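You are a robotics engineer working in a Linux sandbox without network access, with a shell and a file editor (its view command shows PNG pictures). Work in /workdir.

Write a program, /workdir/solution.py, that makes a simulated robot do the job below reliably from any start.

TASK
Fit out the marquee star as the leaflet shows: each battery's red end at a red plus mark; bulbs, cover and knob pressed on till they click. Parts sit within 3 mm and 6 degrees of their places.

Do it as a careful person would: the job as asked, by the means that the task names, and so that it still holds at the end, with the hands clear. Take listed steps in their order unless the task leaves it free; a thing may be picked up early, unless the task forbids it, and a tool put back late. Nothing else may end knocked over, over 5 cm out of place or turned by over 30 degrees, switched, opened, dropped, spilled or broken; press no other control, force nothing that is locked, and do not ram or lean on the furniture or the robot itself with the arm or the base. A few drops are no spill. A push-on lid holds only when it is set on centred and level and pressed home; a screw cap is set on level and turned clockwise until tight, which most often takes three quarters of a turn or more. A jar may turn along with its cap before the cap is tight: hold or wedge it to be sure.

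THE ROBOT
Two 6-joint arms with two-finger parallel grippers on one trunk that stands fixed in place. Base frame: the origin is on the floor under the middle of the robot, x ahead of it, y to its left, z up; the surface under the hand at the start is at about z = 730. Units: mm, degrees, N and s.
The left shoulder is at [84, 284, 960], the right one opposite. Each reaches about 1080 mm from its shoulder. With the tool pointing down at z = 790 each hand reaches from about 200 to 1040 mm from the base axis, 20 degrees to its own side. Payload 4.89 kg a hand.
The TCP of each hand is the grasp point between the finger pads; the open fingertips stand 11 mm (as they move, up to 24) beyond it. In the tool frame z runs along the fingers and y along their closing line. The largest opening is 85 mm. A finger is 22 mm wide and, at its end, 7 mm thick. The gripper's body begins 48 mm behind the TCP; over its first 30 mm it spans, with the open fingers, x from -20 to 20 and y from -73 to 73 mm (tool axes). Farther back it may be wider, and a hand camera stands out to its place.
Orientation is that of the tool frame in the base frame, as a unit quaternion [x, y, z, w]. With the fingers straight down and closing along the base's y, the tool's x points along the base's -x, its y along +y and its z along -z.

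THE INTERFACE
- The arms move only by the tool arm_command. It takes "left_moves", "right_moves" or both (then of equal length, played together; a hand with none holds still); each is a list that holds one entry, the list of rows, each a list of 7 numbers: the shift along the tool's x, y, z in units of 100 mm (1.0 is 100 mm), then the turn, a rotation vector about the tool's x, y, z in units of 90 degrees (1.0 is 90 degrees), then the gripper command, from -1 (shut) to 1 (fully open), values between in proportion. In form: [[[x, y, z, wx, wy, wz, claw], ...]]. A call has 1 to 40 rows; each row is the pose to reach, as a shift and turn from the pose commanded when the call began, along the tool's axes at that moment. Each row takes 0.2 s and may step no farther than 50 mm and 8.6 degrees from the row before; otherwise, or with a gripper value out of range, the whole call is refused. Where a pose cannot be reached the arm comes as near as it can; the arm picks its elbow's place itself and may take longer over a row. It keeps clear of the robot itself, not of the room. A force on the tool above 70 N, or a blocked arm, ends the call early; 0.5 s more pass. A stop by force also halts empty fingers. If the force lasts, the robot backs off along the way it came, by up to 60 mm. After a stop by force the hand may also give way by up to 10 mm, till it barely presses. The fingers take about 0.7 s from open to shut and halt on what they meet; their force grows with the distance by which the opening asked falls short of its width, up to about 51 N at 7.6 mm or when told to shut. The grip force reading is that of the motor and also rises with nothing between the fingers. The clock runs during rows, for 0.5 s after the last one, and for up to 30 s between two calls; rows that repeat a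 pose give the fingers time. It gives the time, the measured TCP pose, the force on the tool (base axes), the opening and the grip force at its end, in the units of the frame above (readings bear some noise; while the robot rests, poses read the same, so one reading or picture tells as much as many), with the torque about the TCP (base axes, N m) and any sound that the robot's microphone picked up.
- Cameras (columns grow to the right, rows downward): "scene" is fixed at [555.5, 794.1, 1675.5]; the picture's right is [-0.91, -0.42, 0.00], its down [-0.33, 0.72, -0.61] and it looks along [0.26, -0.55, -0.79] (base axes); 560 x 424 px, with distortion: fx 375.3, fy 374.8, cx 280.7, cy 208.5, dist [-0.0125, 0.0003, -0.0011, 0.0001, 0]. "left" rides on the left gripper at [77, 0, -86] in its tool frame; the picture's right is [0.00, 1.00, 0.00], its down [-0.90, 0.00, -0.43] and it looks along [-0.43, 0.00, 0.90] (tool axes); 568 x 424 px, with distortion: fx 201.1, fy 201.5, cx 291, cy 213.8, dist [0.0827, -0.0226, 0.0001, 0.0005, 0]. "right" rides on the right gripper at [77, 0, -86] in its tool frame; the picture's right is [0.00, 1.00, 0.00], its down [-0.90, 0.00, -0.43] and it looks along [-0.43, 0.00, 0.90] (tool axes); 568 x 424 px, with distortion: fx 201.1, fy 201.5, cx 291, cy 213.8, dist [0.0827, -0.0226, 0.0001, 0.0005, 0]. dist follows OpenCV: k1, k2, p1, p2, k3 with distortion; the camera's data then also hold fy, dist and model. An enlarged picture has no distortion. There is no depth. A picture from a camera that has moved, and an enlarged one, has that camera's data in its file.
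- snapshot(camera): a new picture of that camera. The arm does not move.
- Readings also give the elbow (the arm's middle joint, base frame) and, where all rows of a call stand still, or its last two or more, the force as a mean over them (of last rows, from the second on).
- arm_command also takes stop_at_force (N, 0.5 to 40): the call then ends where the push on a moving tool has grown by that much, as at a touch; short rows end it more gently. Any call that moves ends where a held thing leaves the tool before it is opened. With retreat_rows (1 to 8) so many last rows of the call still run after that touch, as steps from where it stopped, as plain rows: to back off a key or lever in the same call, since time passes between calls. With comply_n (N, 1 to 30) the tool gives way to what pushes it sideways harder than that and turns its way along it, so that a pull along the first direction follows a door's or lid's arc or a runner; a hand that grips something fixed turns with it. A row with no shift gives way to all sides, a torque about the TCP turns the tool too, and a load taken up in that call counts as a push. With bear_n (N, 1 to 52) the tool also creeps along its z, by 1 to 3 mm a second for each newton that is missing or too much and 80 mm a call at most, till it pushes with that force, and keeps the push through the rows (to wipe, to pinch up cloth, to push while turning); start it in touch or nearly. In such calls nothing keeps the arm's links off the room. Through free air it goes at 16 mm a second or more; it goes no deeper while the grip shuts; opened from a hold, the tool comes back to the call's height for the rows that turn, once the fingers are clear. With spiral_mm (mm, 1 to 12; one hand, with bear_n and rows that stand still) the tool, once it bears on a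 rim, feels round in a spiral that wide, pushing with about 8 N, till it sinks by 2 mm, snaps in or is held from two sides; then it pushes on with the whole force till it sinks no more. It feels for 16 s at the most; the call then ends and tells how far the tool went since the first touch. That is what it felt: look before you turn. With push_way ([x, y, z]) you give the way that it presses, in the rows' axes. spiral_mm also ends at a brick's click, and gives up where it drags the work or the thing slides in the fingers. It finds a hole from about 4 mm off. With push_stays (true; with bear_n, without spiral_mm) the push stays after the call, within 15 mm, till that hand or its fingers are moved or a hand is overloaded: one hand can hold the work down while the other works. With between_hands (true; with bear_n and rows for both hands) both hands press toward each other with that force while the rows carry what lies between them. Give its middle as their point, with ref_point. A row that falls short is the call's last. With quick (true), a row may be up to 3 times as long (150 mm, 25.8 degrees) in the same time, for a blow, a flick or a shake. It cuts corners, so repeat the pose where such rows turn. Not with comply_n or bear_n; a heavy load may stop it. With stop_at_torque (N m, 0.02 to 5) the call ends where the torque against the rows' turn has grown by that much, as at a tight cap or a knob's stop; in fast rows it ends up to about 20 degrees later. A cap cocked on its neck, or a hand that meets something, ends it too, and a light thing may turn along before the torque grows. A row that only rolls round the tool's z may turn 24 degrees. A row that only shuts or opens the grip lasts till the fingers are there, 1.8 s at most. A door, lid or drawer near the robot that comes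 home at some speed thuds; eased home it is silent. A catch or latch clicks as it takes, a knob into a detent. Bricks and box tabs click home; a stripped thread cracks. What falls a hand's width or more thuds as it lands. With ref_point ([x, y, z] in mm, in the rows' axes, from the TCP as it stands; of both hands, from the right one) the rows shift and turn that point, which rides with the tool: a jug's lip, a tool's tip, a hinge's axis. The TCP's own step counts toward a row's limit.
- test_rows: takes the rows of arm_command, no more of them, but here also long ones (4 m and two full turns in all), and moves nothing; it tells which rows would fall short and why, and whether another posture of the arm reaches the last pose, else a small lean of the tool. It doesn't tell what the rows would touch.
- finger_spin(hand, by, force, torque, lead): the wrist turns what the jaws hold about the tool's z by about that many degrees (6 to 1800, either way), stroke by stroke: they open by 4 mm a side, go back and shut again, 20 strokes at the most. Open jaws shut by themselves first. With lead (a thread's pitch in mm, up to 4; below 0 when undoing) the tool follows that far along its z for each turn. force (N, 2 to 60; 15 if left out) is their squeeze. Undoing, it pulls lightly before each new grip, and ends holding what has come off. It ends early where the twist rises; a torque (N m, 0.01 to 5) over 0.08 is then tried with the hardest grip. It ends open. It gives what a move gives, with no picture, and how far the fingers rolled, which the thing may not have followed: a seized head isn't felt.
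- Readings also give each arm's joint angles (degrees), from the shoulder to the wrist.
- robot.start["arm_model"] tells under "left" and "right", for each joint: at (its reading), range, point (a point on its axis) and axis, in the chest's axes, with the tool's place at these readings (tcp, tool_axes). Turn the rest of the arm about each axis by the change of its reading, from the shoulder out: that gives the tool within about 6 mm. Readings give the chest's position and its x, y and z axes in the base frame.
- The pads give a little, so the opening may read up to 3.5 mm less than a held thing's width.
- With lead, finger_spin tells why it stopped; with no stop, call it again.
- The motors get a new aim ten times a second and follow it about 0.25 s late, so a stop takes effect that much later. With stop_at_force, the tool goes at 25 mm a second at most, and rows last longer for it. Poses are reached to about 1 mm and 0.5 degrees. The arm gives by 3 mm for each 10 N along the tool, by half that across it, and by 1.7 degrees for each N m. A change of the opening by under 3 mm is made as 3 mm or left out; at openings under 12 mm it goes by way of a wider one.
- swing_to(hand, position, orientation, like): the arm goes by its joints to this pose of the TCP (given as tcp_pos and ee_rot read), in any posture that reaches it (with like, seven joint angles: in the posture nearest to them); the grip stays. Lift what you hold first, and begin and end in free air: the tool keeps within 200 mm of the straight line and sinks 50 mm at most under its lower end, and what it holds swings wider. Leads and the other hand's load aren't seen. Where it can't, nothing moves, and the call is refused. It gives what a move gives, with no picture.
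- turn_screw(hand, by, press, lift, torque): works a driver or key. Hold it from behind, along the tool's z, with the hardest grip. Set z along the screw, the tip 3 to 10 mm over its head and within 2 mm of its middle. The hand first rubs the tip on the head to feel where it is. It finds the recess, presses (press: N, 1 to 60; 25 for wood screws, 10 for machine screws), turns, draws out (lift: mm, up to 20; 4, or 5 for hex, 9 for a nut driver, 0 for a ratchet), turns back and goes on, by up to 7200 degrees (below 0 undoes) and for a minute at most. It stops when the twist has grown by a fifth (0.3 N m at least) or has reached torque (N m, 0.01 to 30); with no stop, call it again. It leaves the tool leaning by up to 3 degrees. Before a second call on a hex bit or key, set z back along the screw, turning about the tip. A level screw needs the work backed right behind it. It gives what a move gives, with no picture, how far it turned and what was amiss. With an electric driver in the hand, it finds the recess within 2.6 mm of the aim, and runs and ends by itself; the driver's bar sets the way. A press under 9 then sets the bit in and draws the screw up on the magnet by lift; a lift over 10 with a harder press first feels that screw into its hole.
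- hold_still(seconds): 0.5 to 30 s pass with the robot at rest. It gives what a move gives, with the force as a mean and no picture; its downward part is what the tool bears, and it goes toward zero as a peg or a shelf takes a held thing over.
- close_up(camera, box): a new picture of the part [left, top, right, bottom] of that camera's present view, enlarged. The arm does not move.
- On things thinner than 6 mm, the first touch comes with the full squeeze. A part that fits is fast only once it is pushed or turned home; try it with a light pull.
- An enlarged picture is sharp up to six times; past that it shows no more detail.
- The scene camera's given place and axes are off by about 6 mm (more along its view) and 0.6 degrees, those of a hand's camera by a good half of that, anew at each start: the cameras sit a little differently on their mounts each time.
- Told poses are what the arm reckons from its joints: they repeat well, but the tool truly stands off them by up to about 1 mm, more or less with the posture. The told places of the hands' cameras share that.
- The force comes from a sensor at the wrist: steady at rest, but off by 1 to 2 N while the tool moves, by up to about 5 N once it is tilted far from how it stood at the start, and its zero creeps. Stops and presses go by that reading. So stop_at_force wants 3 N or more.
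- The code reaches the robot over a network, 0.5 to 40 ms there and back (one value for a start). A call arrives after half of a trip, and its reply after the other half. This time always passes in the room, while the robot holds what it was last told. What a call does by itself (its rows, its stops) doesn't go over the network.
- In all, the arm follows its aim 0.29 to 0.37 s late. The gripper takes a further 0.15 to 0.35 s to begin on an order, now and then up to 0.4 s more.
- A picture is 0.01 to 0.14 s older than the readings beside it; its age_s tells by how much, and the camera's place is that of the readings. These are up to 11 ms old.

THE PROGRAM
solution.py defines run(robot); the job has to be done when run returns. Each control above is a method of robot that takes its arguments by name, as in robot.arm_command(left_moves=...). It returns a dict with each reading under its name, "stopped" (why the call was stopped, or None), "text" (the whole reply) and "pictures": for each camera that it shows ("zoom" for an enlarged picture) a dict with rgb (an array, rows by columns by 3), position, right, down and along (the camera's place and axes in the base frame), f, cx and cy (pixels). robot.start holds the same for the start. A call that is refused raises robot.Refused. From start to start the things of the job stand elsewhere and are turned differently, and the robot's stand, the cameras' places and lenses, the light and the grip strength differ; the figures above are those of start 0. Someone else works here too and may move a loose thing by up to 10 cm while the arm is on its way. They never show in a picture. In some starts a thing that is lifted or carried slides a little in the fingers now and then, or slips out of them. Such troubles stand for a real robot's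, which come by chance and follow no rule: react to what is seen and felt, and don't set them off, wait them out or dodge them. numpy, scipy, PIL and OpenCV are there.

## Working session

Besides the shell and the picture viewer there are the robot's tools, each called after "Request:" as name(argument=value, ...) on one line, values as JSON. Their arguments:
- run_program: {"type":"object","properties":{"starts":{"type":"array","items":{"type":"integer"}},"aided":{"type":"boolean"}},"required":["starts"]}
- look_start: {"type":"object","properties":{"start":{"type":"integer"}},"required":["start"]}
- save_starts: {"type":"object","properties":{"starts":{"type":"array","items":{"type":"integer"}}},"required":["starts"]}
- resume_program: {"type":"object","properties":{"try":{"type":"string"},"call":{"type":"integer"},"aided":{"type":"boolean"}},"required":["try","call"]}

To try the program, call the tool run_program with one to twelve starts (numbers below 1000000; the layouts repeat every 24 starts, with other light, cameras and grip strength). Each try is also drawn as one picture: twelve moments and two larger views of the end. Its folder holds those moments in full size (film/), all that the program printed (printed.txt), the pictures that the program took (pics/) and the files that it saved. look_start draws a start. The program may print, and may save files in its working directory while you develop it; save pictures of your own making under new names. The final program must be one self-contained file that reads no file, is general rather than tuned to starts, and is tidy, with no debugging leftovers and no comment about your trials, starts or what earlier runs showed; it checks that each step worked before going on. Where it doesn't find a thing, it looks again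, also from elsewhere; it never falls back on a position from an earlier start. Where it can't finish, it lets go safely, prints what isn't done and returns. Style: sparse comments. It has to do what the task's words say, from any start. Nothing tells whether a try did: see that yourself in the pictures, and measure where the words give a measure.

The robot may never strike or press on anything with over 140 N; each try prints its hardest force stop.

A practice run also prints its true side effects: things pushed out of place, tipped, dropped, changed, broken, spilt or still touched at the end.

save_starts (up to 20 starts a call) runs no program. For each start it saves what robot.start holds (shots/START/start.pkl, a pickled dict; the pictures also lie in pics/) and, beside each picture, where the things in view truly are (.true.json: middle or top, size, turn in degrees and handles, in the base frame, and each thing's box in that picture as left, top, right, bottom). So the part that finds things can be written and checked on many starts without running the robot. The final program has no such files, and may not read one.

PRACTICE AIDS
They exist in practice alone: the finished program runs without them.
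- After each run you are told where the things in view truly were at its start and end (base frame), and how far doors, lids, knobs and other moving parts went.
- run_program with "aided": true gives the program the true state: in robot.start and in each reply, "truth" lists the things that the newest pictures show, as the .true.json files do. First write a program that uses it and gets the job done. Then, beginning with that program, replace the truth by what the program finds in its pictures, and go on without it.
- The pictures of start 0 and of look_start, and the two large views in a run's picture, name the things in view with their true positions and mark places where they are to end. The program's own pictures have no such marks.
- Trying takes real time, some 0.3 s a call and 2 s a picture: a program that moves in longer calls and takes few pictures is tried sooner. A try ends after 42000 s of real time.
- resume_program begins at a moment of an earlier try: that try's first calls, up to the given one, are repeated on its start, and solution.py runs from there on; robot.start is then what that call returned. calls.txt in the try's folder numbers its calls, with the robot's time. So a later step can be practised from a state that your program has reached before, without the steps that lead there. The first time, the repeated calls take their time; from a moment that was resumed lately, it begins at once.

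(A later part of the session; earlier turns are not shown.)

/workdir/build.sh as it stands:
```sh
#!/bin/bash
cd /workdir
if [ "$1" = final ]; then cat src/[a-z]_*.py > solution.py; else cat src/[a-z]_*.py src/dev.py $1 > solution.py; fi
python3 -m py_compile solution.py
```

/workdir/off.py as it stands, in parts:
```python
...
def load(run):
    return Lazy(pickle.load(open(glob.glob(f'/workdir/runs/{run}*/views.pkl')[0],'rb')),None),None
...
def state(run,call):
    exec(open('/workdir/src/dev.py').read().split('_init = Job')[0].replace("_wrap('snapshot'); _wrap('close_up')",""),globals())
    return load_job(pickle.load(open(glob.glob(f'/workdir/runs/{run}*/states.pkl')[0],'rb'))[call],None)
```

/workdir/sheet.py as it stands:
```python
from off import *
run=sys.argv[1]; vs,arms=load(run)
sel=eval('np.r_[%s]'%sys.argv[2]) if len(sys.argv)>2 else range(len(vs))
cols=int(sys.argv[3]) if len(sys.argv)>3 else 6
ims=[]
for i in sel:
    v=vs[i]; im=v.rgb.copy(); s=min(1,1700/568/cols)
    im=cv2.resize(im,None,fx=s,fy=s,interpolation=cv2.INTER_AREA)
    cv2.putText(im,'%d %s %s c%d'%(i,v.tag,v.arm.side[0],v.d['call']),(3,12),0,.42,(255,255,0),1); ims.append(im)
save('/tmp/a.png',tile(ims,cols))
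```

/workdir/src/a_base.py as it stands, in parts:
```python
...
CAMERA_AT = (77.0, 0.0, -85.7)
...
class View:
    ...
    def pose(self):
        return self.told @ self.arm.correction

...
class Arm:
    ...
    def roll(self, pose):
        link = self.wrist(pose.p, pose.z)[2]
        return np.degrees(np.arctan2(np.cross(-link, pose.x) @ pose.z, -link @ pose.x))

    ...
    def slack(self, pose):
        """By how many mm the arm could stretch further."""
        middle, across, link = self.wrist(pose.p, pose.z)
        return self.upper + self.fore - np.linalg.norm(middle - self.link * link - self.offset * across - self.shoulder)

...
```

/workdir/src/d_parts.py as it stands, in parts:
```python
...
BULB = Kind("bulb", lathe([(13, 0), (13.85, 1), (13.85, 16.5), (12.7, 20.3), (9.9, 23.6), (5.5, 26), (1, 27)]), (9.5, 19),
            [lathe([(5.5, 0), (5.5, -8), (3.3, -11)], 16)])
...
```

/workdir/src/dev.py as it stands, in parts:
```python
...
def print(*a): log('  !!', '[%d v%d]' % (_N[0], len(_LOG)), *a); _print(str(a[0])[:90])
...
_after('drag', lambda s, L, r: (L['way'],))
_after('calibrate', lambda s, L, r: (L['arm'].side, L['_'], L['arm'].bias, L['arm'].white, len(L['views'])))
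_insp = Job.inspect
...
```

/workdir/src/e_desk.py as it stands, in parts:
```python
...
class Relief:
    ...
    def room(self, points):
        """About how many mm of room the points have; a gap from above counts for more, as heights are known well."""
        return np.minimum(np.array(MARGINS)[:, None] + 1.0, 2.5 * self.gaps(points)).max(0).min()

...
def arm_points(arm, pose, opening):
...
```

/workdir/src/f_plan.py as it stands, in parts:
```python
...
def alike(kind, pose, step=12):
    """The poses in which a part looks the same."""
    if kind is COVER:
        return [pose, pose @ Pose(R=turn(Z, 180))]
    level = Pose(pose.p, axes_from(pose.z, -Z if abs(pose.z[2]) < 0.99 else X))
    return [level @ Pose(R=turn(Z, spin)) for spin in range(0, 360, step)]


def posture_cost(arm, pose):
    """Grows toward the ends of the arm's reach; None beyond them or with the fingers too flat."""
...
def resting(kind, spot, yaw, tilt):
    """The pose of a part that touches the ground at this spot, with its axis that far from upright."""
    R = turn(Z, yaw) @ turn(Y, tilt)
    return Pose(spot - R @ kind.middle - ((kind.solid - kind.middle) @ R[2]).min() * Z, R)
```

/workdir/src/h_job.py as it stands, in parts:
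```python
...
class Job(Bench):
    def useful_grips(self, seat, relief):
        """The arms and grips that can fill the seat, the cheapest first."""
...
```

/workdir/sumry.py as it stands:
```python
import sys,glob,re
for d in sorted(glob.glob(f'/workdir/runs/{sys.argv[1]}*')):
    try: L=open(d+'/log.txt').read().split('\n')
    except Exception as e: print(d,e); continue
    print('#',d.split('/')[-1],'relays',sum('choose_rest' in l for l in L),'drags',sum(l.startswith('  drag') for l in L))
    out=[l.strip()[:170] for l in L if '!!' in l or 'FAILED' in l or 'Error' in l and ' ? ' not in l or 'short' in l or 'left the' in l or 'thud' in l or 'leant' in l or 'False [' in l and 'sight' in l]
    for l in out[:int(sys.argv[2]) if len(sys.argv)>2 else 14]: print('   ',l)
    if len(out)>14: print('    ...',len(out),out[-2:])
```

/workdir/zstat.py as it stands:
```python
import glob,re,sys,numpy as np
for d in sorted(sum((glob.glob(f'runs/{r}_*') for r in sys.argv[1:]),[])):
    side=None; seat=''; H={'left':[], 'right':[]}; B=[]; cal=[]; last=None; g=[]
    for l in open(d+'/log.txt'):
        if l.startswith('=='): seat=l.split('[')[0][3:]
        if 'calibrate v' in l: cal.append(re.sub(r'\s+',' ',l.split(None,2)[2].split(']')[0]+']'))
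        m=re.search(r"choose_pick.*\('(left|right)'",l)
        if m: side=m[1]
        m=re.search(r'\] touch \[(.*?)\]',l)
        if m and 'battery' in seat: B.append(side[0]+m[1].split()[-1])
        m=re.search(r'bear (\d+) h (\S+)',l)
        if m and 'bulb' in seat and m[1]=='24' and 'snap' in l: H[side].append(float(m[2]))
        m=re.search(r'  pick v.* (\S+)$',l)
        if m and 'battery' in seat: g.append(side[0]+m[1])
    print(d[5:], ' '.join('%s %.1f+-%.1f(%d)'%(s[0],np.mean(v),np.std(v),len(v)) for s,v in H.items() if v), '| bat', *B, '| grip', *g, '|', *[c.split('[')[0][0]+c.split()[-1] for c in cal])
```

```bash
cd /workdir && cat > e1.py <<'E'
from off import *
for s in range(100,140):
    st=pickle.load(open(f'shots/{s}/start.pkl','rb'))
    o=[]
    for side in ('left','right'):
        R=Rotation.from_quat(st[side+'_ee_rot']).as_matrix()
        o.append((np.array(st['pictures'][side]['position'])-st[side+'_tcp_pos'])@R-CAMERA_AT)
    if max(np.linalg.norm(o,axis=1))>1.5: print(s,s%24,*o)
E
./py e1.py
```

```text
109 13 [-2.1  0.4  2.9] [0.7  0.87 0.  ]
127 7 [-2.2  0.5  2.4] [0.63 0.8  0.04]
139 19 [-2.7  0.6  3.6] [0.6  0.52 0.  ]
```

```bash
cd /workdir && sed -i "s/L\['arm'\].white, len(L\['views'\])))/L['arm'].white, len(L['views']), L['arm'].mount.p - CAMERA_AT))/" src/dev.py && ./build.sh
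```

```text
(no output)
```

Request:
run_program(starts=[139,109,20,29,127,44])

```text
start 139: the program ran to its end; ended at 1126 s after 583 calls; force stops 0; side effects: none; picture: runs/038_start139/film.png
truly, at the start (base frame, mm): marquee star middle [786.0, 56.0, 747.0], turned -87.0 degrees; star battery middle [678.0, -181.0, 750.0], turned -90.0 degrees; star battery middle [678.0, -286.0, 750.0], turned -90.0 degrees; marquee bulb middle [884.0, -429.0, 744.0], turned -137.0 degrees; marquee bulb middle [819.0, 433.0, 753.0], turned -19.0 degrees; marquee bulb middle [766.0, -306.0, 753.0], turned -149.0 degrees; marquee bulb middle [946.0, 420.0, 746.0], turned -88.0 degrees; marquee bulb middle [897.0, -159.0, 753.0], turned 39.0 degrees; marquee bulb middle [785.0, 360.0, 758.0], turned -90.0 degrees; marquee bulb middle [713.0, -277.0, 753.0], turned 95.0 degrees; marquee bulb middle [910.0, 487.0, 753.0], turned 15.0 degrees; marquee bulb middle [916.0, -327.0, 744.0], turned 16.0 degrees; marquee bulb middle [785.0, 285.0, 758.0], turned -90.0 degrees; marquee bulb middle [943.0, 282.0, 744.0], turned 92.0 degrees; battery cover middle [647.0, 310.0, 748.0], turned -54.0 degrees; dimmer knob middle [791.0, 243.0, 748.0], turned 26.0 degrees
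truly, at the end (base frame, mm): marquee star middle [787.0, 56.0, 747.0], turned -87.0 degrees; marquee bulb middle [799.0, 56.0, 761.0], turned -90.0 degrees; marquee bulb middle [899.0, 62.0, 761.0], turned 116.0 degrees; marquee bulb middle [817.0, 10.0, 761.0], turned 138.0 degrees; marquee bulb middle [760.0, 25.0, 761.0], turned 65.0 degrees; marquee bulb middle [715.0, 111.0, 761.0], turned 91.0 degrees; marquee bulb middle [825.0, 153.0, 761.0], turned 148.0 degrees; marquee bulb middle [849.0, 59.0, 761.0], turned 90.0 degrees; marquee bulb middle [835.0, -37.0, 761.0], turned 125.0 degrees; marquee bulb middle [722.0, -7.0, 761.0], turned -162.0 degrees; marquee bulb middle [757.0, 84.0, 761.0], turned -152.0 degrees; marquee bulb middle [812.0, 105.0, 761.0], turned 138.0 degrees; battery cover middle [657.0, 84.0, 762.0], turned -87.0 degrees; dimmer knob middle [662.0, -6.0, 761.0], turned -61.0 degrees
middle yellow bulb: it is not where it was
The star is fitted out.
real 1562 cpu 119 views 134

start 109: the program ran to its end; ended at 1593 s after 881 calls; force stops 0; side effects: none; picture: runs/038_start109/film.png
truly, at the start (base frame, mm): marquee star middle [849.0, 100.0, 747.0], turned -90.0 degrees; star battery middle [734.0, -176.0, 750.0], turned -83.0 degrees; star battery middle [748.0, -281.0, 750.0], turned -83.0 degrees; marquee bulb middle [759.0, -393.0, 744.0], turned 67.0 degrees; marquee bulb middle [770.0, 331.0, 753.0], turned 127.0 degrees; marquee bulb middle [827.0, -263.0, 753.0], turned 1.0 degrees; marquee bulb middle [967.0, 421.0, 753.0], turned -56.0 degrees; marquee bulb middle [926.0, -135.0, 753.0], turned -179.0 degrees; marquee bulb middle [778.0, 480.0, 753.0], turned 171.0 degrees; marquee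 bulb middle [855.0, -203.0, 753.0], turned 92.0 degrees; marquee bulb middle [1033.0, 483.0, 744.0], turned 113.0 degrees; marquee bulb middle [938.0, -247.0, 753.0], turned 95.0 degrees; marquee bulb middle [885.0, 382.0, 753.0], turned 145.0 degrees; marquee bulb middle [1074.0, 324.0, 744.0], turned -20.0 degrees; battery cover middle [706.0, 493.0, 748.0], turned 1.0 degrees; dimmer knob middle [761.0, 282.0, 748.0], turned 170.0 degrees
truly, at the end (base frame, mm): marquee star middle [930.0, 141.0, 747.0], turned -90.0 degrees; marquee bulb middle [943.0, 141.0, 761.0], turned 115.0 degrees; marquee bulb middle [993.0, 142.0, 761.0], turned 90.0 degrees; marquee bulb middle [974.0, 46.0, 761.0], turned 127.0 degrees; marquee bulb middle [902.0, 112.0, 761.0], turned 89.0 degrees; marquee bulb middle [862.0, 200.0, 761.0], turned 152.0 degrees; marquee bulb middle [958.0, 189.0, 761.0], turned 127.0 degrees; marquee bulb middle [1043.0, 142.0, 761.0], turned 66.0 degrees; marquee bulb middle [958.0, 94.0, 761.0], turned -117.0 degrees; marquee bulb middle [862.0, 82.0, 761.0], turned 54.0 degrees; marquee bulb middle [902.0, 171.0, 761.0], turned 63.0 degrees; marquee bulb middle [973.0, 237.0, 761.0], turned 80.0 degrees; battery cover middle [803.0, 176.0, 762.0], turned 90.0 degrees; dimmer knob middle [803.0, 86.0, 761.0], turned 122.0 degrees
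The star is fitted out.
real 1779 cpu 142 views 183

start 20: the program ran to its end; ended at 1431 s after 771 calls; force stops 0; side effects: none; picture: runs/038_start20/film.png
truly, at the start (base frame, mm): marquee star middle [899.0, 50.0, 747.0], turned -90.0 degrees; star battery middle [799.0, -195.0, 750.0], turned -90.0 degrees; star battery middle [799.0, -300.0, 750.0], turned -90.0 degrees; marquee bulb middle [838.0, -360.0, 753.0], turned 43.0 degrees; marquee bulb middle [858.0, 416.0, 753.0], turned -100.0 degrees; marquee bulb middle [903.0, -335.0, 753.0], turned -148.0 degrees; marquee bulb middle [919.0, 180.0, 745.0], turned 64.0 degrees; marquee bulb middle [964.0, -143.0, 753.0], turned 47.0 degrees; marquee bulb middle [928.0, 421.0, 753.0], turned -15.0 degrees; marquee bulb middle [850.0, -184.0, 753.0], turned 149.0 degrees; marquee bulb middle [867.0, 534.0, 744.0], turned -50.0 degrees; marquee bulb middle [1051.0, -356.0, 745.0], turned 117.0 degrees; marquee bulb middle [929.0, 313.0, 753.0], turned -51.0 degrees; marquee bulb middle [1005.0, 292.0, 753.0], turned -31.0 degrees; battery cover middle [743.0, 315.0, 748.0], turned -127.0 degrees; dimmer knob middle [882.0, 229.0, 748.0], turned 25.0 degrees
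truly, at the end (base frame, mm): marquee star middle [900.0, 50.0, 747.0], turned -90.0 degrees; marquee bulb middle [912.0, 50.0, 761.0], turned 98.0 degrees; marquee bulb middle [1012.0, 50.0, 761.0], turned 66.0 degrees; marquee bulb middle [927.0, 2.0, 761.0], turned 138.0 degrees; marquee bulb middle [872.0, 21.0, 761.0], turned -90.0 degrees; marquee bulb middle [872.0, 80.0, 761.0], turned 64.0 degrees; marquee bulb middle [943.0, 145.0, 761.0], turned 106.0 degrees; marquee bulb middle [962.0, 50.0, 761.0], turned 91.0 degrees; marquee bulb middle [943.0, -45.0, 761.0], turned 38.0 degrees; marquee bulb middle [831.0, -8.0, 761.0], turned -60.0 degrees; marquee bulb middle [831.0, 109.0, 761.0], turned 127.0 degrees; marquee bulb middle [928.0, 97.0, 761.0], turned 137.0 degrees; battery cover middle [772.0, 86.0, 762.0], turned -90.0 degrees; dimmer knob middle [772.0, -4.0, 761.0], turned 40.0 degrees; jute bag middle [311.0, 618.0, 655.0]
The star is fitted out.
real 1674 cpu 120 views 159

start 29: the program ran to its end; ended at 1200 s after 656 calls; force stops 0; side effects: none; picture: runs/038_start29/film.png
truly, at the start (base frame, mm): marquee star middle [793.0, 101.0, 747.0], turned -91.0 degrees; star battery middle [683.0, -136.0, 750.0], turned -95.0 degrees; star battery middle [675.0, -240.0, 750.0], turned -95.0 degrees; marquee bulb middle [760.0, -337.0, 753.0], turned 172.0 degrees; marquee bulb middle [785.0, 485.0, 758.0], turned -90.0 degrees; marquee bulb middle [770.0, -133.0, 758.0], turned -95.0 degrees; marquee bulb middle [896.0, 466.0, 753.0], turned 115.0 degrees; marquee bulb middle [858.0, -104.0, 753.0], turned 49.0 degrees; marquee bulb middle [741.0, 347.0, 753.0], turned 111.0 degrees; marquee bulb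 middle [718.0, -220.0, 753.0], turned -149.0 degrees; marquee bulb middle [803.0, 531.0, 753.0], turned 157.0 degrees; marquee bulb middle [894.0, -274.0, 753.0], turned -40.0 degrees; marquee bulb middle [722.0, 408.0, 753.0], turned -101.0 degrees; marquee bulb middle [860.0, 284.0, 753.0], turned -71.0 degrees; battery cover middle [648.0, 304.0, 748.0], turned 154.0 degrees; dimmer knob middle [741.0, 493.0, 748.0], turned -1.0 degrees
truly, at the end (base frame, mm): marquee star middle [794.0, 101.0, 747.0], turned -91.0 degrees; marquee bulb middle [806.0, 101.0, 761.0], turned 91.0 degrees; marquee bulb middle [906.0, 99.0, 761.0], turned -3.0 degrees; marquee bulb middle [821.0, 53.0, 761.0], turned -143.0 degrees; marquee bulb middle [765.0, 72.0, 761.0], turned 65.0 degrees; marquee bulb middle [766.0, 131.0, 761.0], turned 99.0 degrees; marquee bulb middle [838.0, 195.0, 761.0], turned 44.0 degrees; marquee bulb middle [856.0, 100.0, 761.0], turned 93.0 degrees; marquee bulb middle [836.0, 5.0, 761.0], turned 126.0 degrees; marquee bulb middle [725.0, 43.0, 761.0], turned 102.0 degrees; marquee bulb middle [726.0, 160.0, 761.0], turned 126.0 degrees; marquee bulb middle [822.0, 148.0, 761.0], turned 152.0 degrees; battery cover middle [667.0, 138.0, 762.0], turned 89.0 degrees; dimmer knob middle [665.0, 48.0, 761.0], turned 31.0 degrees
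The star is fitted out.
real 1487 cpu 104 views 138

start 127: the program ran to its end; ended at 1191 s after 626 calls; force stops 0; side effects: none; picture: runs/038_start127/film.png
truly, at the start (base frame, mm): marquee star middle [799.0, 50.0, 747.0], turned -90.0 degrees; star battery middle [683.0, -228.0, 750.0], turned -87.0 degrees; star battery middle [688.0, -333.0, 750.0], turned -87.0 degrees; marquee bulb middle [842.0, -407.0, 753.0], turned -10.0 degrees; marquee bulb middle [707.0, 313.0, 753.0], turned 50.0 degrees; marquee bulb middle [801.0, -266.0, 753.0], turned -145.0 degrees; marquee bulb middle [954.0, 346.0, 744.0], turned -5.0 degrees; marquee bulb middle [873.0, -178.0, 753.0], turned 6.0 degrees; marquee bulb middle [736.0, 404.0, 753.0], turned 110.0 degrees; marquee bulb middle [803.0, -327.0, 753.0], turned 22.0 degrees; marquee bulb middle [880.0, 424.0, 753.0], turned 63.0 degrees; marquee bulb middle [927.0, -332.0, 744.0], turned -108.0 degrees; marquee bulb middle [801.0, 357.0, 753.0], turned 139.0 degrees; marquee bulb middle [905.0, 281.0, 753.0], turned 107.0 degrees; battery cover middle [643.0, 325.0, 748.0], turned 83.0 degrees; dimmer knob middle [674.0, 216.0, 739.0], turned 65.0 degrees
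truly, at the end (base frame, mm): marquee star middle [799.0, 50.0, 747.0], turned -90.0 degrees; marquee bulb middle [812.0, 50.0, 761.0], turned 91.0 degrees; marquee bulb middle [862.0, 50.0, 761.0], turned 91.0 degrees; marquee bulb middle [827.0, 3.0, 761.0], turned 138.0 degrees; marquee bulb middle [771.0, 21.0, 761.0], turned 91.0 degrees; marquee bulb middle [771.0, 80.0, 761.0], turned 91.0 degrees; marquee bulb middle [842.0, 146.0, 761.0], turned 54.0 degrees; marquee bulb middle [912.0, 50.0, 761.0], turned 114.0 degrees; marquee bulb middle [843.0, -45.0, 761.0], turned 125.0 degrees; marquee bulb middle [731.0, -8.0, 761.0], turned -161.0 degrees; marquee bulb middle [731.0, 109.0, 761.0], turned 100.0 degrees; marquee bulb middle [827.0, 98.0, 761.0], turned 126.0 degrees; battery cover middle [672.0, 85.0, 762.0], turned 90.0 degrees; dimmer knob middle [672.0, -5.0, 761.0], turned -17.0 degrees
The star is fitted out.
real 1728 cpu 133 views 140

start 44: the program ran to its end; ended at 1205 s after 660 calls; force stops 0; side effects: none; picture: runs/038_start44/film.png
truly, at the start (base frame, mm): marquee star middle [899.0, 50.0, 747.0], turned -90.0 degrees; star battery middle [799.0, -195.0, 750.0], turned -90.0 degrees; star battery middle [799.0, -300.0, 750.0], turned -90.0 degrees; marquee bulb middle [838.0, -360.0, 753.0], turned 43.0 degrees; marquee bulb middle [858.0, 416.0, 753.0], turned -100.0 degrees; marquee bulb middle [903.0, -335.0, 753.0], turned -148.0 degrees; marquee bulb middle [919.0, 180.0, 745.0], turned 64.0 degrees; marquee bulb middle [964.0, -143.0, 753.0], turned 47.0 degrees; marquee bulb middle [928.0, 421.0, 753.0], turned -15.0 degrees; marquee bulb middle [850.0, -184.0, 753.0], turned 149.0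 degrees; marquee bulb middle [867.0, 534.0, 744.0], turned -50.0 degrees; marquee bulb middle [1051.0, -356.0, 745.0], turned 117.0 degrees; marquee bulb middle [929.0, 313.0, 753.0], turned -51.0 degrees; marquee bulb middle [1005.0, 292.0, 753.0], turned -31.0 degrees; battery cover middle [743.0, 315.0, 748.0], turned -127.0 degrees; dimmer knob middle [882.0, 229.0, 748.0], turned 25.0 degrees
truly, at the end (base frame, mm): marquee star middle [900.0, 50.0, 747.0], turned -90.0 degrees; star battery middle [799.0, -195.0, 750.0], turned -90.0 degrees; star battery middle [799.0, -300.0, 750.0], turned -90.0 degrees; marquee bulb middle [912.0, 50.0, 761.0], turned 105.0 degrees; marquee bulb middle [858.0, 416.0, 753.0], turned -100.0 degrees; marquee bulb middle [927.0, 2.0, 761.0], turned 126.0 degrees; marquee bulb middle [872.0, 21.0, 761.0], turned -90.0 degrees; marquee bulb middle [872.0, 79.0, 761.0], turned 64.0 degrees; marquee bulb middle [928.0, 421.0, 753.0], turned -15.0 degrees; marquee bulb middle [962.0, 50.0, 761.0], turned 64.0 degrees; marquee bulb middle [867.0, 534.0, 744.0], turned -50.0 degrees; marquee bulb middle [1051.0, -356.0, 745.0], turned 117.0 degrees; marquee bulb middle [929.0, 313.0, 753.0], turned -52.0 degrees; marquee bulb middle [845.0, 168.0, 744.0], turned -131.0 degrees; battery cover middle [743.0, 315.0, 748.0], turned -127.0 degrees; dimmer knob middle [882.0, 229.0, 748.0], turned 25.0 degrees
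not done: inner blue bulb, outer red bulb, outer blue bulb, outer orange bulb, outer purpl
real 1392 cpu 155 views 152
```

```bash
cd /workdir; python3 sumry.py 038 | cut -c1-170; python3 zstat.py 038; grep -h "calibrate v" runs/038*/log.txt | sed 's/.*\] [0-9] //' | tr '\n' ' '; echo; sed -n '/== inner blue/,$p' runs/038_start44/log.txt | grep "choose_\|==\|drag" | sed 's/np.float64//g; s/array//g' | cut -c1-150 | head -60
```

```text
# 038_start109 relays 16 drags 0
    inspect v91 FAILED ('blue',) [ 731. -165.  751.]
    inspect v92 FAILED ('blue',) [ 745. -272.  751.]
    !! [881 v183] The star is fitted out.
    !! [881 v183] real 1779 cpu 142 views 183
# 038_start127 relays 10 drags 2
    !! [626 v140] The star is fitted out.
    !! [626 v140] real 1728 cpu 133 views 140
# 038_start139 relays 8 drags 0
    !! [46 v21] middle yellow bulb: it is not where it was
    !! [583 v134] The star is fitted out.
    !! [583 v134] real 1562 cpu 119 views 134
# 038_start20 relays 14 drags 0
    [770] t=1425 recover ['left hand out of reach, approached as far as the arm can: row 3 (row 3: joint 3 at its end (1 is at the shoulder); short by 8.0 mm and 0.0 degr
    !! [771 v159] The star is fitted out.
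    !! [771 v159] real 1674 cpu 120 views 159
# 038_start29 relays 8 drags 0
    !! [656 v138] The star is fitted out.
    !! [656 v138] real 1487 cpu 104 views 138
# 038_start44 relays 27 drags 0
    !! [660 v152] not done: inner blue bulb, outer red bulb, outer blue bulb, outer orange bulb, outer purple bulb, outer green bulb, far battery, near battery, knob, cov
    !! [660 v152] real 1392 cpu 155 views 152
038_start109 l 0.0+-0.5(4) r 1.3+-0.0(1) | bat l-0.8 l-0.6 | grip l13.5 r13.5 l14.1 | r0.39] l-0.07]
038_start127 l 0.2+-0.2(4) r -0.1+-0.0(1) | bat r-0.5 r-0.3 | grip r13.7 r13.7 | r0.08] l0.74]
038_start139 l 0.0+-0.3(3) | bat r-0.7 r-0.3 | grip r13.5 r13.5 | r-0.] l0.24]
038_start20 l 0.3+-0.3(3) r 0.1+-0.5(3) | bat r-0.9 r-0.5 | grip r13.6 r13.6 | l0.57] r]
038_start29 l -0.4+-0.2(3) r 0.5+-0.1(4) | bat r-0.5 r-0.3 | grip r13.7 r13.7 | l-0.77] r1.77]
038_start44 r 0.8+-0.0(1) | bat | grip | l-0.14] r1.21]
[-0.11  0.06  0.3 ] [-1.6   0.1   2.62] [-0.29  0.29  0.01] [-1.43  0.17  2.24] [-0.07 -0.01  0.17] [-1.87 -0.19  3.58] [-0.16  0.21 -0.26] [-1.74  0.14  3.24] [-0.92 -0.14  1.75] [-0.2  -0.06  0.18] [-0.08 -0.02  0.03] [-0.02  0.15  0.15] 
== inner blue bulb [call 178, view 49]
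  choose_pick v51 [1002.  288.  753.] [-0.51 -0.86 -0.01] ('left', False, ([ 0.35, -0.2 , -0.91]), (4.0), (1.0))
  choose_rest v52 [844. 169. 761.] [-0.  0. -1.] -9.6
  choose_pick v55 [839. 172. 744.] [-0.79  0.62 -0.02] ('left', False, ([ 0.02, -0.01, -1.  ]), (-1.8), (7.0))
  choose_rest v56 [844. 169. 762.] [ 0.01 -0.   -1.  ] -10.5
  choose_pick v59 [840. 172. 744.] [-0.78  0.63 -0.02] ('left', False, ([ 0.02, -0.02, -1.  ]), (0.2), (7.0))
  choose_rest v60 [843. 169. 763.] [ 0. -0. -1.] -10.5
  choose_pick v63 [840. 173. 744.] [-0.78  0.63 -0.02] ('left', False, ([ 0.02, -0.02, -1.  ]), (2.2), (7.0))
  choose_rest v64 [843. 169. 763.] [-0.  0. -1.] -10.5
  choose_pick v67 [840. 172. 744.] [-0.78  0.63 -0.02] ('left', False, ([ 0.01, -0.01, -1.  ]), (4.2), (7.0))
  choose_rest v68 [844. 169. 762.] [ 0. -0. -1.] -10.5
  choose_pick v71 [839. 172. 744.] [-0.79  0.62 -0.02] ('left', False, ([ 0.02, -0.01, -1.  ]), (6.2), (7.0))
  choose_rest v72 [843. 169. 762.] [-0.  0. -1.] -10.5
  choose_pick v75 [840. 172. 744.] [-0.77  0.64 -0.02] ('left', False, ([ 0.02, -0.02, -1.  ]), (8.2), (7.0))
  choose_rest v76 [843. 169. 763.] [-0.  0. -1.] -10.5
  choose_pick v79 [840. 172. 744.] [-0.78  0.63 -0.02] ('left', False, ([ 0.02, -0.01, -1.  ]), (10.2), (7.0))
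  choose_rest v80 [844. 169. 762.] [-0.  0. -1.] -10.5
  choose_pick v83 [839. 173. 744.] [-0.78  0.63 -0.02] ('left', False, ([ 0.02, -0.01, -1.  ]), (12.2), (7.0))
  choose_rest v84 [843. 169. 762.] [ 0. -0. -1.] -10.5
  choose_pick v87 [839. 172. 744.] [-0.78  0.62 -0.02] ('left', False, ([ 0.02, -0.01, -1.  ]), (14.2), (7.0))
  choose_rest v88 [843. 169. 763.] [-0.  0. -1.] -10.5
== inner orange bulb [call 361, view 89]
  choose_pick v91 [ 968. -146.  753.] [ 0.74 -0.67 -0.03] ('right', False, ([ 0.41, -0.37, -0.84]), (-2.0), (7.0))
  choose_rest v92 [799. -69. 763.] [ 0.29 -0.5  -0.82] -9.7
  choose_pick v95 [808. -84. 744.] [ 0.49 -0.87  0.01] ('right', True, ([-0.4 ,  0.71, -0.58]), (-6.1), (5.9))
== inner purple bulb [call 407, view 98]
  choose_pick v100 [914. 183. 743.] [-0.81  0.39 -0.44] ('left', False, ([-0.  , -0.22, -0.98]), (-2.7), (7.0))
  choose_rest v101 [854. -57. 762.] [ 0.06 -0.34 -0.94] -9.7
  choose_pick v104 [853. -69. 743.] [ 0.16 -0.99 -0.01] ('right', True, ([-0.13,  0.81, -0.56]), (-5.1), (5.0))
== inner green bulb [call 452, view 107]
  choose_pick v109 [ 900. -329.  752.] [-0.54  0.84  0.01] ('right', True, ([ 0.44, -0.68, -0.58]), (-5.1), (5.2))
== inner blue bulb [call 476, view 112]
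  choose_pick v114 [840. 172. 744.] [-0.77  0.64 -0.03] ('left', False, ([ 0.02, -0.02, -1.  ]), (16.2), (7.0))
  choose_rest v115 [843. 170. 762.] [ 0. -0. -1.] -10.5
  choose_pick v118 [840. 172. 744.] [-0.78  0.63 -0.02] ('left', False, ([ 0.02, -0.01, -1.  ]), (18.2), (7.0))
  choose_rest v119 [843. 169. 763.] [-0.  0. -1.] -10.5
  choose_pick v122 [840. 172. 744.] [-0.79  0.61 -0.02] ('left', False, ([ 0.02, -0.01, -1.  ]), (20.2), (7.0))
  choose_rest v123 [844. 169. 762.] [ 0. -0. -1.] -10.5
  choose_pick v126 [840. 172. 744.] [-0.78  0.63 -0.03] ('left', False, ([ 0.02, -0.02, -1.  ]), (22.2), (7.0))
  choose_rest v127 [844. 169. 763.] [ 0. -0. -1.] -10.5
  choose_pick v130 [840. 172. 744.] [-0.79  0.61 -0.02] ('left', False, ([ 0.02, -0.01, -1.  ]), (24.2), (7.0))
  choose_rest v131 [843. 169. 763.] [-0.  0. -1.] -10.5
  choose_pick v134 [839. 171. 744.] [-0.78  0.62 -0.02] ('left', False, ([ 0.02, -0.01, -1.  ]), (26.2), (7.0))
  choose_rest v135 [844. 169. 763.] [-0.  0. -1.] -10.5
  choose_pick v138 [840. 172. 744.] [-0.78  0.63 -0.02] ('left', False, ([ 0.02, -0.01, -1.  ]), (28.2), (7.0))
  choose_rest v139 [843. 169. 762.] [ 0. -0. -1.] -10.5
  choose_pick v142 [839. 172. 744.] [-0.78  0.62 -0.03] ('left', False, ([ 0.02, -0.02, -1.  ]), (30.2), (7.0))
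  choose_rest v143 [843. 169. 761.] [-0.  0. -1.] -10.5
  choose_pick v146 [840. 172. 744.] [-0.78  0.63 -0.03] ('left', False, ([ 0.02, -0.02, -1.  ]), (32.2), (7.0))
  choose_rest v147 [843. 169. 762.] [-0.  0. -1.] -10.5
  choose_pick v150 [840. 172. 744.] [-0.77  0.64 -0.02] ('left', False, ([ 0.02, -0.01, -1.  ]), (34.2), (7.0))
  choose_rest v151 [844. 169. 761.] [ 0. -0. -1.] -10.5
```

```bash
cd /workdir && cat > e1.py <<'E'
from off import *
S=pickle.load(open('runs/038_start44/states.pkl','rb')); ks=[k for k in sorted(S) if k>178]; print(ks[:5])
j=state('038_start44',ks[2])
seat=[s for s in j.seats if s.name=='inner blue bulb'][0]
part=max([p for p in j.parts if p.sort==seat.sort],key=lambda p:p.moves)
print(part.pose.p,part.pose.z,part.at,part.moves,part.blocked)
relief=j.relief(without=part)
useful=j.useful_grips(seat,relief)
def show(pose,tag):
    for cost,arm,grip in useful:
        for q in alike(BULB,pose):
            t=q@grip.tool
            if t.z[2]<-0.5:
                c=posture_cost(arm,t)
                if abs(t.y[2])<0.3: print(tag,arm.side,round(cost,1),t.z,'slack %.0f roll %.0f'%(arm.slack(t),arm.roll(t)),c and round(c,1),round(relief.room(arm_points(arm,t,grip.width+9)),1))
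show(part.pose,'now')
show(resting(BULB,np.array([840,172,730.]),140,90),'plan')
show(resting(BULB,np.array([840,172,730.]),142,90),'142')
E
./py e1.py
```

```text
[199, 217, 235, 253, 271]
[850.2  163.78 743.95] [-0.77  0.64  0.01] [839.86 172.45 744.04] 3 []
now left 0.0 [ 0.62 -0.52 -0.58] slack 255 roll -152 0.5 6.6
now left 0.0 [ 0.55 -0.62 -0.57] slack 245 roll -158 1.5 -5.8
now left 0.0 [ 0.7  -0.43 -0.57] slack 261 roll -146 1.3 -6.0
now right 0.0 [ 0.62 -0.52 -0.58] slack -35 roll -104 None 6.6
now right 0.0 [ 0.55 -0.62 -0.57] slack -63 roll -104 None -5.8
now right 0.0 [ 0.7  -0.43 -0.57] slack -12 roll -104 None -5.8
plan left 0.0 [ 0.63 -0.53 -0.57] slack 255 roll -153 0.5 6.1
plan left 0.0 [ 0.55 -0.62 -0.56] slack 245 roll -158 1.5 -6.3
plan left 0.0 [ 0.7  -0.44 -0.56] slack 261 roll -146 1.3 -11.3
plan right 0.0 [ 0.63 -0.53 -0.57] slack -35 roll -104 None 6.1
plan right 0.0 [ 0.55 -0.62 -0.56] slack -63 roll -104 None -6.3
plan right 0.0 [ 0.7  -0.44 -0.56] slack -13 roll -104 None -6.3
142 left 0.0 [ 0.65 -0.5  -0.57] slack 256 roll -155 0.6 6.1
142 left 0.0 [ 0.57 -0.6  -0.56] slack 247 roll -161 1.5 -6.3
142 left 0.0 [ 0.72 -0.41 -0.56] slack 262 roll -148 1.3 -13.3
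142 right 0.0 [ 0.65 -0.5  -0.57] slack -29 roll -108 None 6.1
142 right 0.0 [ 0.57 -0.6  -0.56] slack -56 roll -108 None -6.3
142 right 0.0 [ 0.72 -0.41 -0.56] slack -7 roll -107 None -6.3
```

```bash
cd /workdir && grep -B3 -A6 " drag v" runs/038_start127/log.txt | sed 's/np.float64//g; s/array//g' | cut -c1-150; grep "choose_\|==\|sight_star" runs/038_start109/log.txt | sed 's/np.float64//g; s/array//g' | cut -c1-130 | sed -n '1,75p'
```

```text
  choose_pick v25 [710. 309. 753.] [ 0.76 -0.65  0.01] None
    [73] touch [0.6 0.1 0.2] F[-0.6 -0.3 -0.5] 
    [74] bear 4 h 0.0 F[-0.8  0.  -0.4] 
  drag v25 [ 0.87 -0.5   0.  ]
  choose_pick v27 [708. 307. 754.] [ 0.76 -0.66 -0.01] None
    [81] touch [ 0.2  0.5 22. ] F[-0.7 -0.2 -0.7] 
    [83] touch [-0.1  0.1 -0.5] F[-0.7 -0.1 -0.5] 
    [84] bear 4 h 0.0 F[-1.  -0.6 -0.9] 
  drag v27 [ 0.97 -0.26  0.  ]
  choose_pick v29 [714. 305. 752.] [ 0.59 -0.71 -0.37] ('left', False, ([-0.66,  0.53, -0.53]), (5.7), (1.0))
    [91] pick [ 0.3 -0.9 34.3] F[2.4 0.7 0.8] 
    [94] pick [0.1 0.2 0.1] F[2.1 0.8 0.8] 
  pick v30 [-0.2 -0.2  0.1] 100.0 27.2
  choose_rest v30 [748. 196. 763.] [-0.29 -0.5  -0.82] -11.4
    [98] lay_down [-0.5 -0.4 23.8] F[0.1 0.4 1.4] 
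  sight_star ? AttributeError("'NoneType' object has no attribute
  sight_star v2 True [ 4.9  1.3 -4.   0.1] 89.4 [862.85  99.31 725.99] 0.1405837582207142
== middle yellow bulb [call 39, view 18]
  choose_pick v20 [ 763. -394.  744.] [ 0.92 -0.39 -0.  ] ('right', False, ([ 0.08,  0.19, -0.98]), (-3.2), (10.7))
  choose_rest v21 [777. -31. 763.] [-0. -0. -1.] -10.1
  choose_pick v24 [778. -36. 743.] [-0.18 -0.98 -0.01] ('right', True, ([ 0.15,  0.81, -0.56]), (-4.5), (4.3))
  sight_star v28 True [ 0.5  1.5 -0.3  0.4] 90.8 [942.53 143.46 729.69] 0.4659143986739509
  choose_rest v28 [742. -39. 755.] [ 0.14 -0.81 -0.58] -8.8
  choose_pick v31 [739. -52. 744.] [-0.17  0.99  0.01] ('left', True, ([ 0.13, -0.8 , -0.59]), (-5.2), (5.4))
== inner red bulb [call 109, view 34]
  choose_pick v36 [773. 336. 753.] [ 0.81  0.59 -0.  ] ('left', False, ([-0., -0., -1.]), (-4.0), (11.0))
  choose_rest v37 [759. 401. 770.] [ 0.   -0.01 -1.  ] -11.2
  choose_pick v40 [760. 395. 753.] [ 0.17 -0.99  0.  ] ('left', True, ([-0.14,  0.81, -0.57]), (-5.8), (5.5))
== inner blue bulb [call 151, view 43]
  choose_pick v45 [778. 487. 753.] [ 0.15  0.99 -0.  ] ('left', False, ([-0., -0., -1.]), (4.0), (1.0))
  choose_rest v46 [773. 391. 770.] [ 0.  0. -1.] -11.0
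  choose_pick v49 [776. 396. 753.] [0.51 0.86 0.01] ('left', True, ([-0.42, -0.7 , -0.58]), (-5.8), (5.6))
== inner orange bulb [call 193, view 52]
  choose_pick v54 [887. 388. 753.] [ 0.58  0.81 -0.  ] ('left', False, ([ 0.04,  0.39, -0.92]), (2.4), (3.0))
  choose_rest v55 [770. 385. 774.] [ 0.17  0.29 -0.94] -10.9
  choose_pick v58 [773. 398. 753.] [ 0.52  0.85 -0.02] ('left', True, ([-0.43, -0.71, -0.56]), (-4.0), (3.8))
== inner purple bulb [call 234, view 61]
  choose_pick v63 [962. 419. 753.] [-0.82 -0.57 -0.  ] ('left', False, ([ 0.17,  0.36, -0.92]), (-0.8), (6.0))
  choose_rest v64 [777. 400. 774.] [-0.06 -0.34 -0.94] -10.5
  choose_pick v67 [772. 396. 753.] [ 0.16  0.99 -0.01] ('left', True, ([-0.13, -0.81, -0.56]), (-4.5), (4.3))
== inner green bulb [call 275, view 70]
  choose_pick v72 [1027.  482.  745.] [-0.93 -0.36 -0.03] ('left', False, ([ 0.55,  0.22, -0.8 ]), (-3.6), (15.5))
  choose_rest v73 [777. 388. 770.] [-0.1   0.56 -0.82] -10.0
  choose_pick v76 [773. 395. 753.] [ 0.2  -0.98  0.01] ('left', True, ([-0.16,  0.8 , -0.58]), (-7.1), (6.7))
== outer red bulb [call 322, view 79]
  choose_pick v81 [ 859. -202.  753.] [1.   0.01 0.03] ('right', False, ([ 0.03, -0.21, -0.98]), (-2.2), (7.0))
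  choose_rest v82 [777. -41. 765.] [-0.  0. -1.] -10.3
  choose_pick v85 [774. -39. 743.] [-0.2   0.98  0.01] ('left', True, ([ 0.16, -0.8 , -0.59]), (-3.7), (4.0))
== outer blue bulb [call 375, view 90]
  choose_pick v94 [1072.  320.  744.] [-0.33 -0.94  0.01] ('left', False, ([ 0.7 , -0.25, -0.67]), (3.6), (3.0))
  choose_rest v95 [773. 391. 773.] [ 0.  0. -1.] -10.0
  choose_pick v98 [776. 396. 753.] [ 0.52  0.85 -0.03] ('left', True, ([-0.44, -0.71, -0.55]), (-7.1), (6.9))
== outer orange bulb [call 435, view 103]
  choose_pick v105 [ 926. -128.  753.] [-0.02  1.    0.02] ('right', False, ([ 0.41,  0.03, -0.91]), (1.9), (3.0))
  choose_rest v106 [828. -24. 762.] [-0.  0. -1.] -10.7
  choose_pick v109 [824. -20. 743.] [-0.78  0.63  0.02] ('right', True, ([ 0.63, -0.5 , -0.59]), (-4.5), (4.5))
== outer purple bulb [call 477, view 112]
  choose_pick v114 [ 943. -246.  752.] [1.   0.08 0.04] ('right', False, ([ 0.04,  0.  , -1.  ]), (0.7), (3.0))
  choose_rest v115 [758. -40. 762.] [-0. -0. -1.] -9.9
  choose_pick v118 [758. -39. 743.] [0.51 0.86 0.05] ('left', True, ([-0.4 , -0.68, -0.61]), (-4.5), (4.8))
== outer green bulb [call 521, view 121]
  choose_pick v123 [ 826. -267.  753.] [-0.01 -1.   -0.04] ('right', True, ([ 0.01,  0.84, -0.54]), (-6.0), (5.9))
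  choose_rest v132 [838. -32. 756.] [ 0.14  0.77 -0.62] -9.9
  choose_pick v135 [840. -19. 742.] [-0.13 -0.99 -0.02] ('right', False, ([ 0.  ,  0.02, -1.  ]), (-2.3), (17.0))
  choose_rest v136 [825. -16. 762.] [-0. -0. -1.] -11.1
  choose_pick v139 [824. -20. 743.] [-0.17 -0.98 -0.02] ('right', True, ([ 0.14,  0.82, -0.56]), (-3.0), (3.4))
== far battery [call 670, view 142]
  choose_pick v144 [ 733. -175.  749.] [ 0.13 -0.99 -0.01] ('left', True, ([-0.  ,  0.01, -1.  ]), (-6.5), (17.0))
== near battery [call 703, view 149]
  choose_pick v151 [ 747. -279.  749.] [ 0.13 -0.99  0.  ] ('right', False, ([ 0., -0., -1.]), (-4.4), (17.0))
  choose_rest v152 [776. -36. 759.] [-0.  0. -1.] -10.9
  choose_pick v155 [775. -36. 737.] [1. 0. 0.] ('left', True, ([ 0.,  0., -1.]), (-7.0), (10.6))
== knob [call 747, view 158]
  choose_pick v160 [760. 283. 746.] [0.01 0.01 1.  ] ('left', False, ([-0.01, -0.01, -1.  ]), (-3.5), (11.0))
  choose_rest v161 [760. 396. 769.] [ 0.  0. -1.] -10.3
  choose_pick v164 [758. 396. 746.] [0.02 0.01 1.  ] ('left', False, ([-0.02, -0.01, -1.  ]), (-1.5), (11.2))
  choose_rest v165 [760. 396. 769.] [ 0.01  0.   -1.  ] -10.8
  choose_pick v168 [759. 396. 748.] [0.01 0.02 1.  ] ('left', True, ([ 0.27,  0.3 , -0.91]), (-6.6), (6.7))
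== cover [call 806, view 171]
  choose_pick v174 [704. 494. 749.] [-0.02  0.    1.  ] ('left', True, ([ 0.02, -0.  , -1.  ]), (-7.8), (17.0))
  sight_star v182 True [-0.1  0.4 -0.   4.1] 85.7 [941.91 142.44 729.98] 0.1038033005317055
```

```bash
cd /workdir && sed -n '/== outer green/,/choose_rest/p' runs/038_start109/log.txt | sed 's/np.float64//g; s/array//g' | cut -c1-110 | head -50; ./py sheet.py 038_start127 '23:31' 4
```

```text
== outer green bulb [call 521, view 121]
  choose_pick v123 [ 826. -267.  753.] [-0.01 -1.   -0.04] ('right', True, ([ 0.01,  0.84, -0.54]), (-6.0), (5
    [528] pick [-0.2  0.9 34. ] F[-1.  -1.1  3.3] 
    [531] pick [-0.2  0.3 -0.1] F[-0.3 -1.4  3. ] 
  pick v124 [ 0. -0.  0.] 100.0 27.9
  check_hold v125 [-0.1  0.1  0.3  0.   0.8 -0. ] 93.2 27.9
  track_star v126 [-0.6 -0.7  0.3  0.3] 85.8 247
    [539] set_in [0.9 1.3 5.8] F[2.2 2.6 1.6] 
  check_hold v127 [-0.1  0.1  0.2  0.   0.7 -0. ] 97.7 27.9
  track_star v128 [-0.2 -0.1  0.3 -0. ] 88.7 252
    [547] set_in [-0.1 -0.3  8.1] F[1.3 2.  1. ] 
    [550] set_in [-2.5 -1.9  8.7] F[1.7 1.9 1.3] 
    [553] set_in [1.9 1.5 6.3] F[1.1 1.8 0.3] 
    [556] set_in [ 1.8 -2.2  8.6] F[1.5 1.9 1.6] 
    [559] set_in [-1.   2.1  8.5] F[1.4 1.8 1.3] 
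    [562] set_in [-4.9 -2.9  8.8] F[1.5 1.6 1.2] 
    [565] set_in [4.9 3.4 8.7] F[1.6 2.  0.9] 
  check_hold v129 [-0.1  0.1  0.2  0.   0.8 -0. ] 93.2 27.9
  track_star v130 [0.4 0.1 0.3 0. ] 86.3 240
    [573] set_in [0.8 0.9 5.7] F[1.3 2.  0.4] 
    [576] set_in [-2.3 -2.3  8.9] F[1.6 1.8 1.7] 
    [579] set_in [1.9 1.5 6.9] F[1.1 1.9 0.1] 
    [582] set_in [ 1.8 -2.9  8.7] F[1.4 1.9 1.1] 
    [585] set_in [-2.7  2.3  9. ] F[1.7 1.9 1.1] 
    [588] set_in [-4.3 -3.3  8.9] F[1.7 1.9 1.3] 
    [591] set_in [4.5 3.  9. ] F[1.1 1.4 1.9] 
  check_hold v131 [-0.1  0.   0.1  0.   0.6 -0. ] 97.7 27.9
  track_star v132 [-0.1 -0.6  0.3 -0.3] 85.9 237
    [599] set_in [0.7 0.9 6.4] F[2.2 2.2 1. ] 
    [602] set_in [-2.1 -2.6  8.6] F[1.6 1.9 0.7] 
    [605] set_in [2.2 1.7 5.8] F[1.5 1.8 0.1] 
    [608] set_in [ 1.9 -2.1  8.7] F[1.7 2.  0.8] 
    [611] set_in [-1.8  2.7  8.7] F[0.9 1.9 1.3] 
    [614] set_in [-4.5 -2.6  8.7] F[1.7 1.7 1. ] 
    [617] set_in [4.3 3.  7.8] F[1.3 1.3 0.4] 
  choose_rest v132 [838. -32. 756.] [ 0.14  0.77 -0.62] -9.9
```

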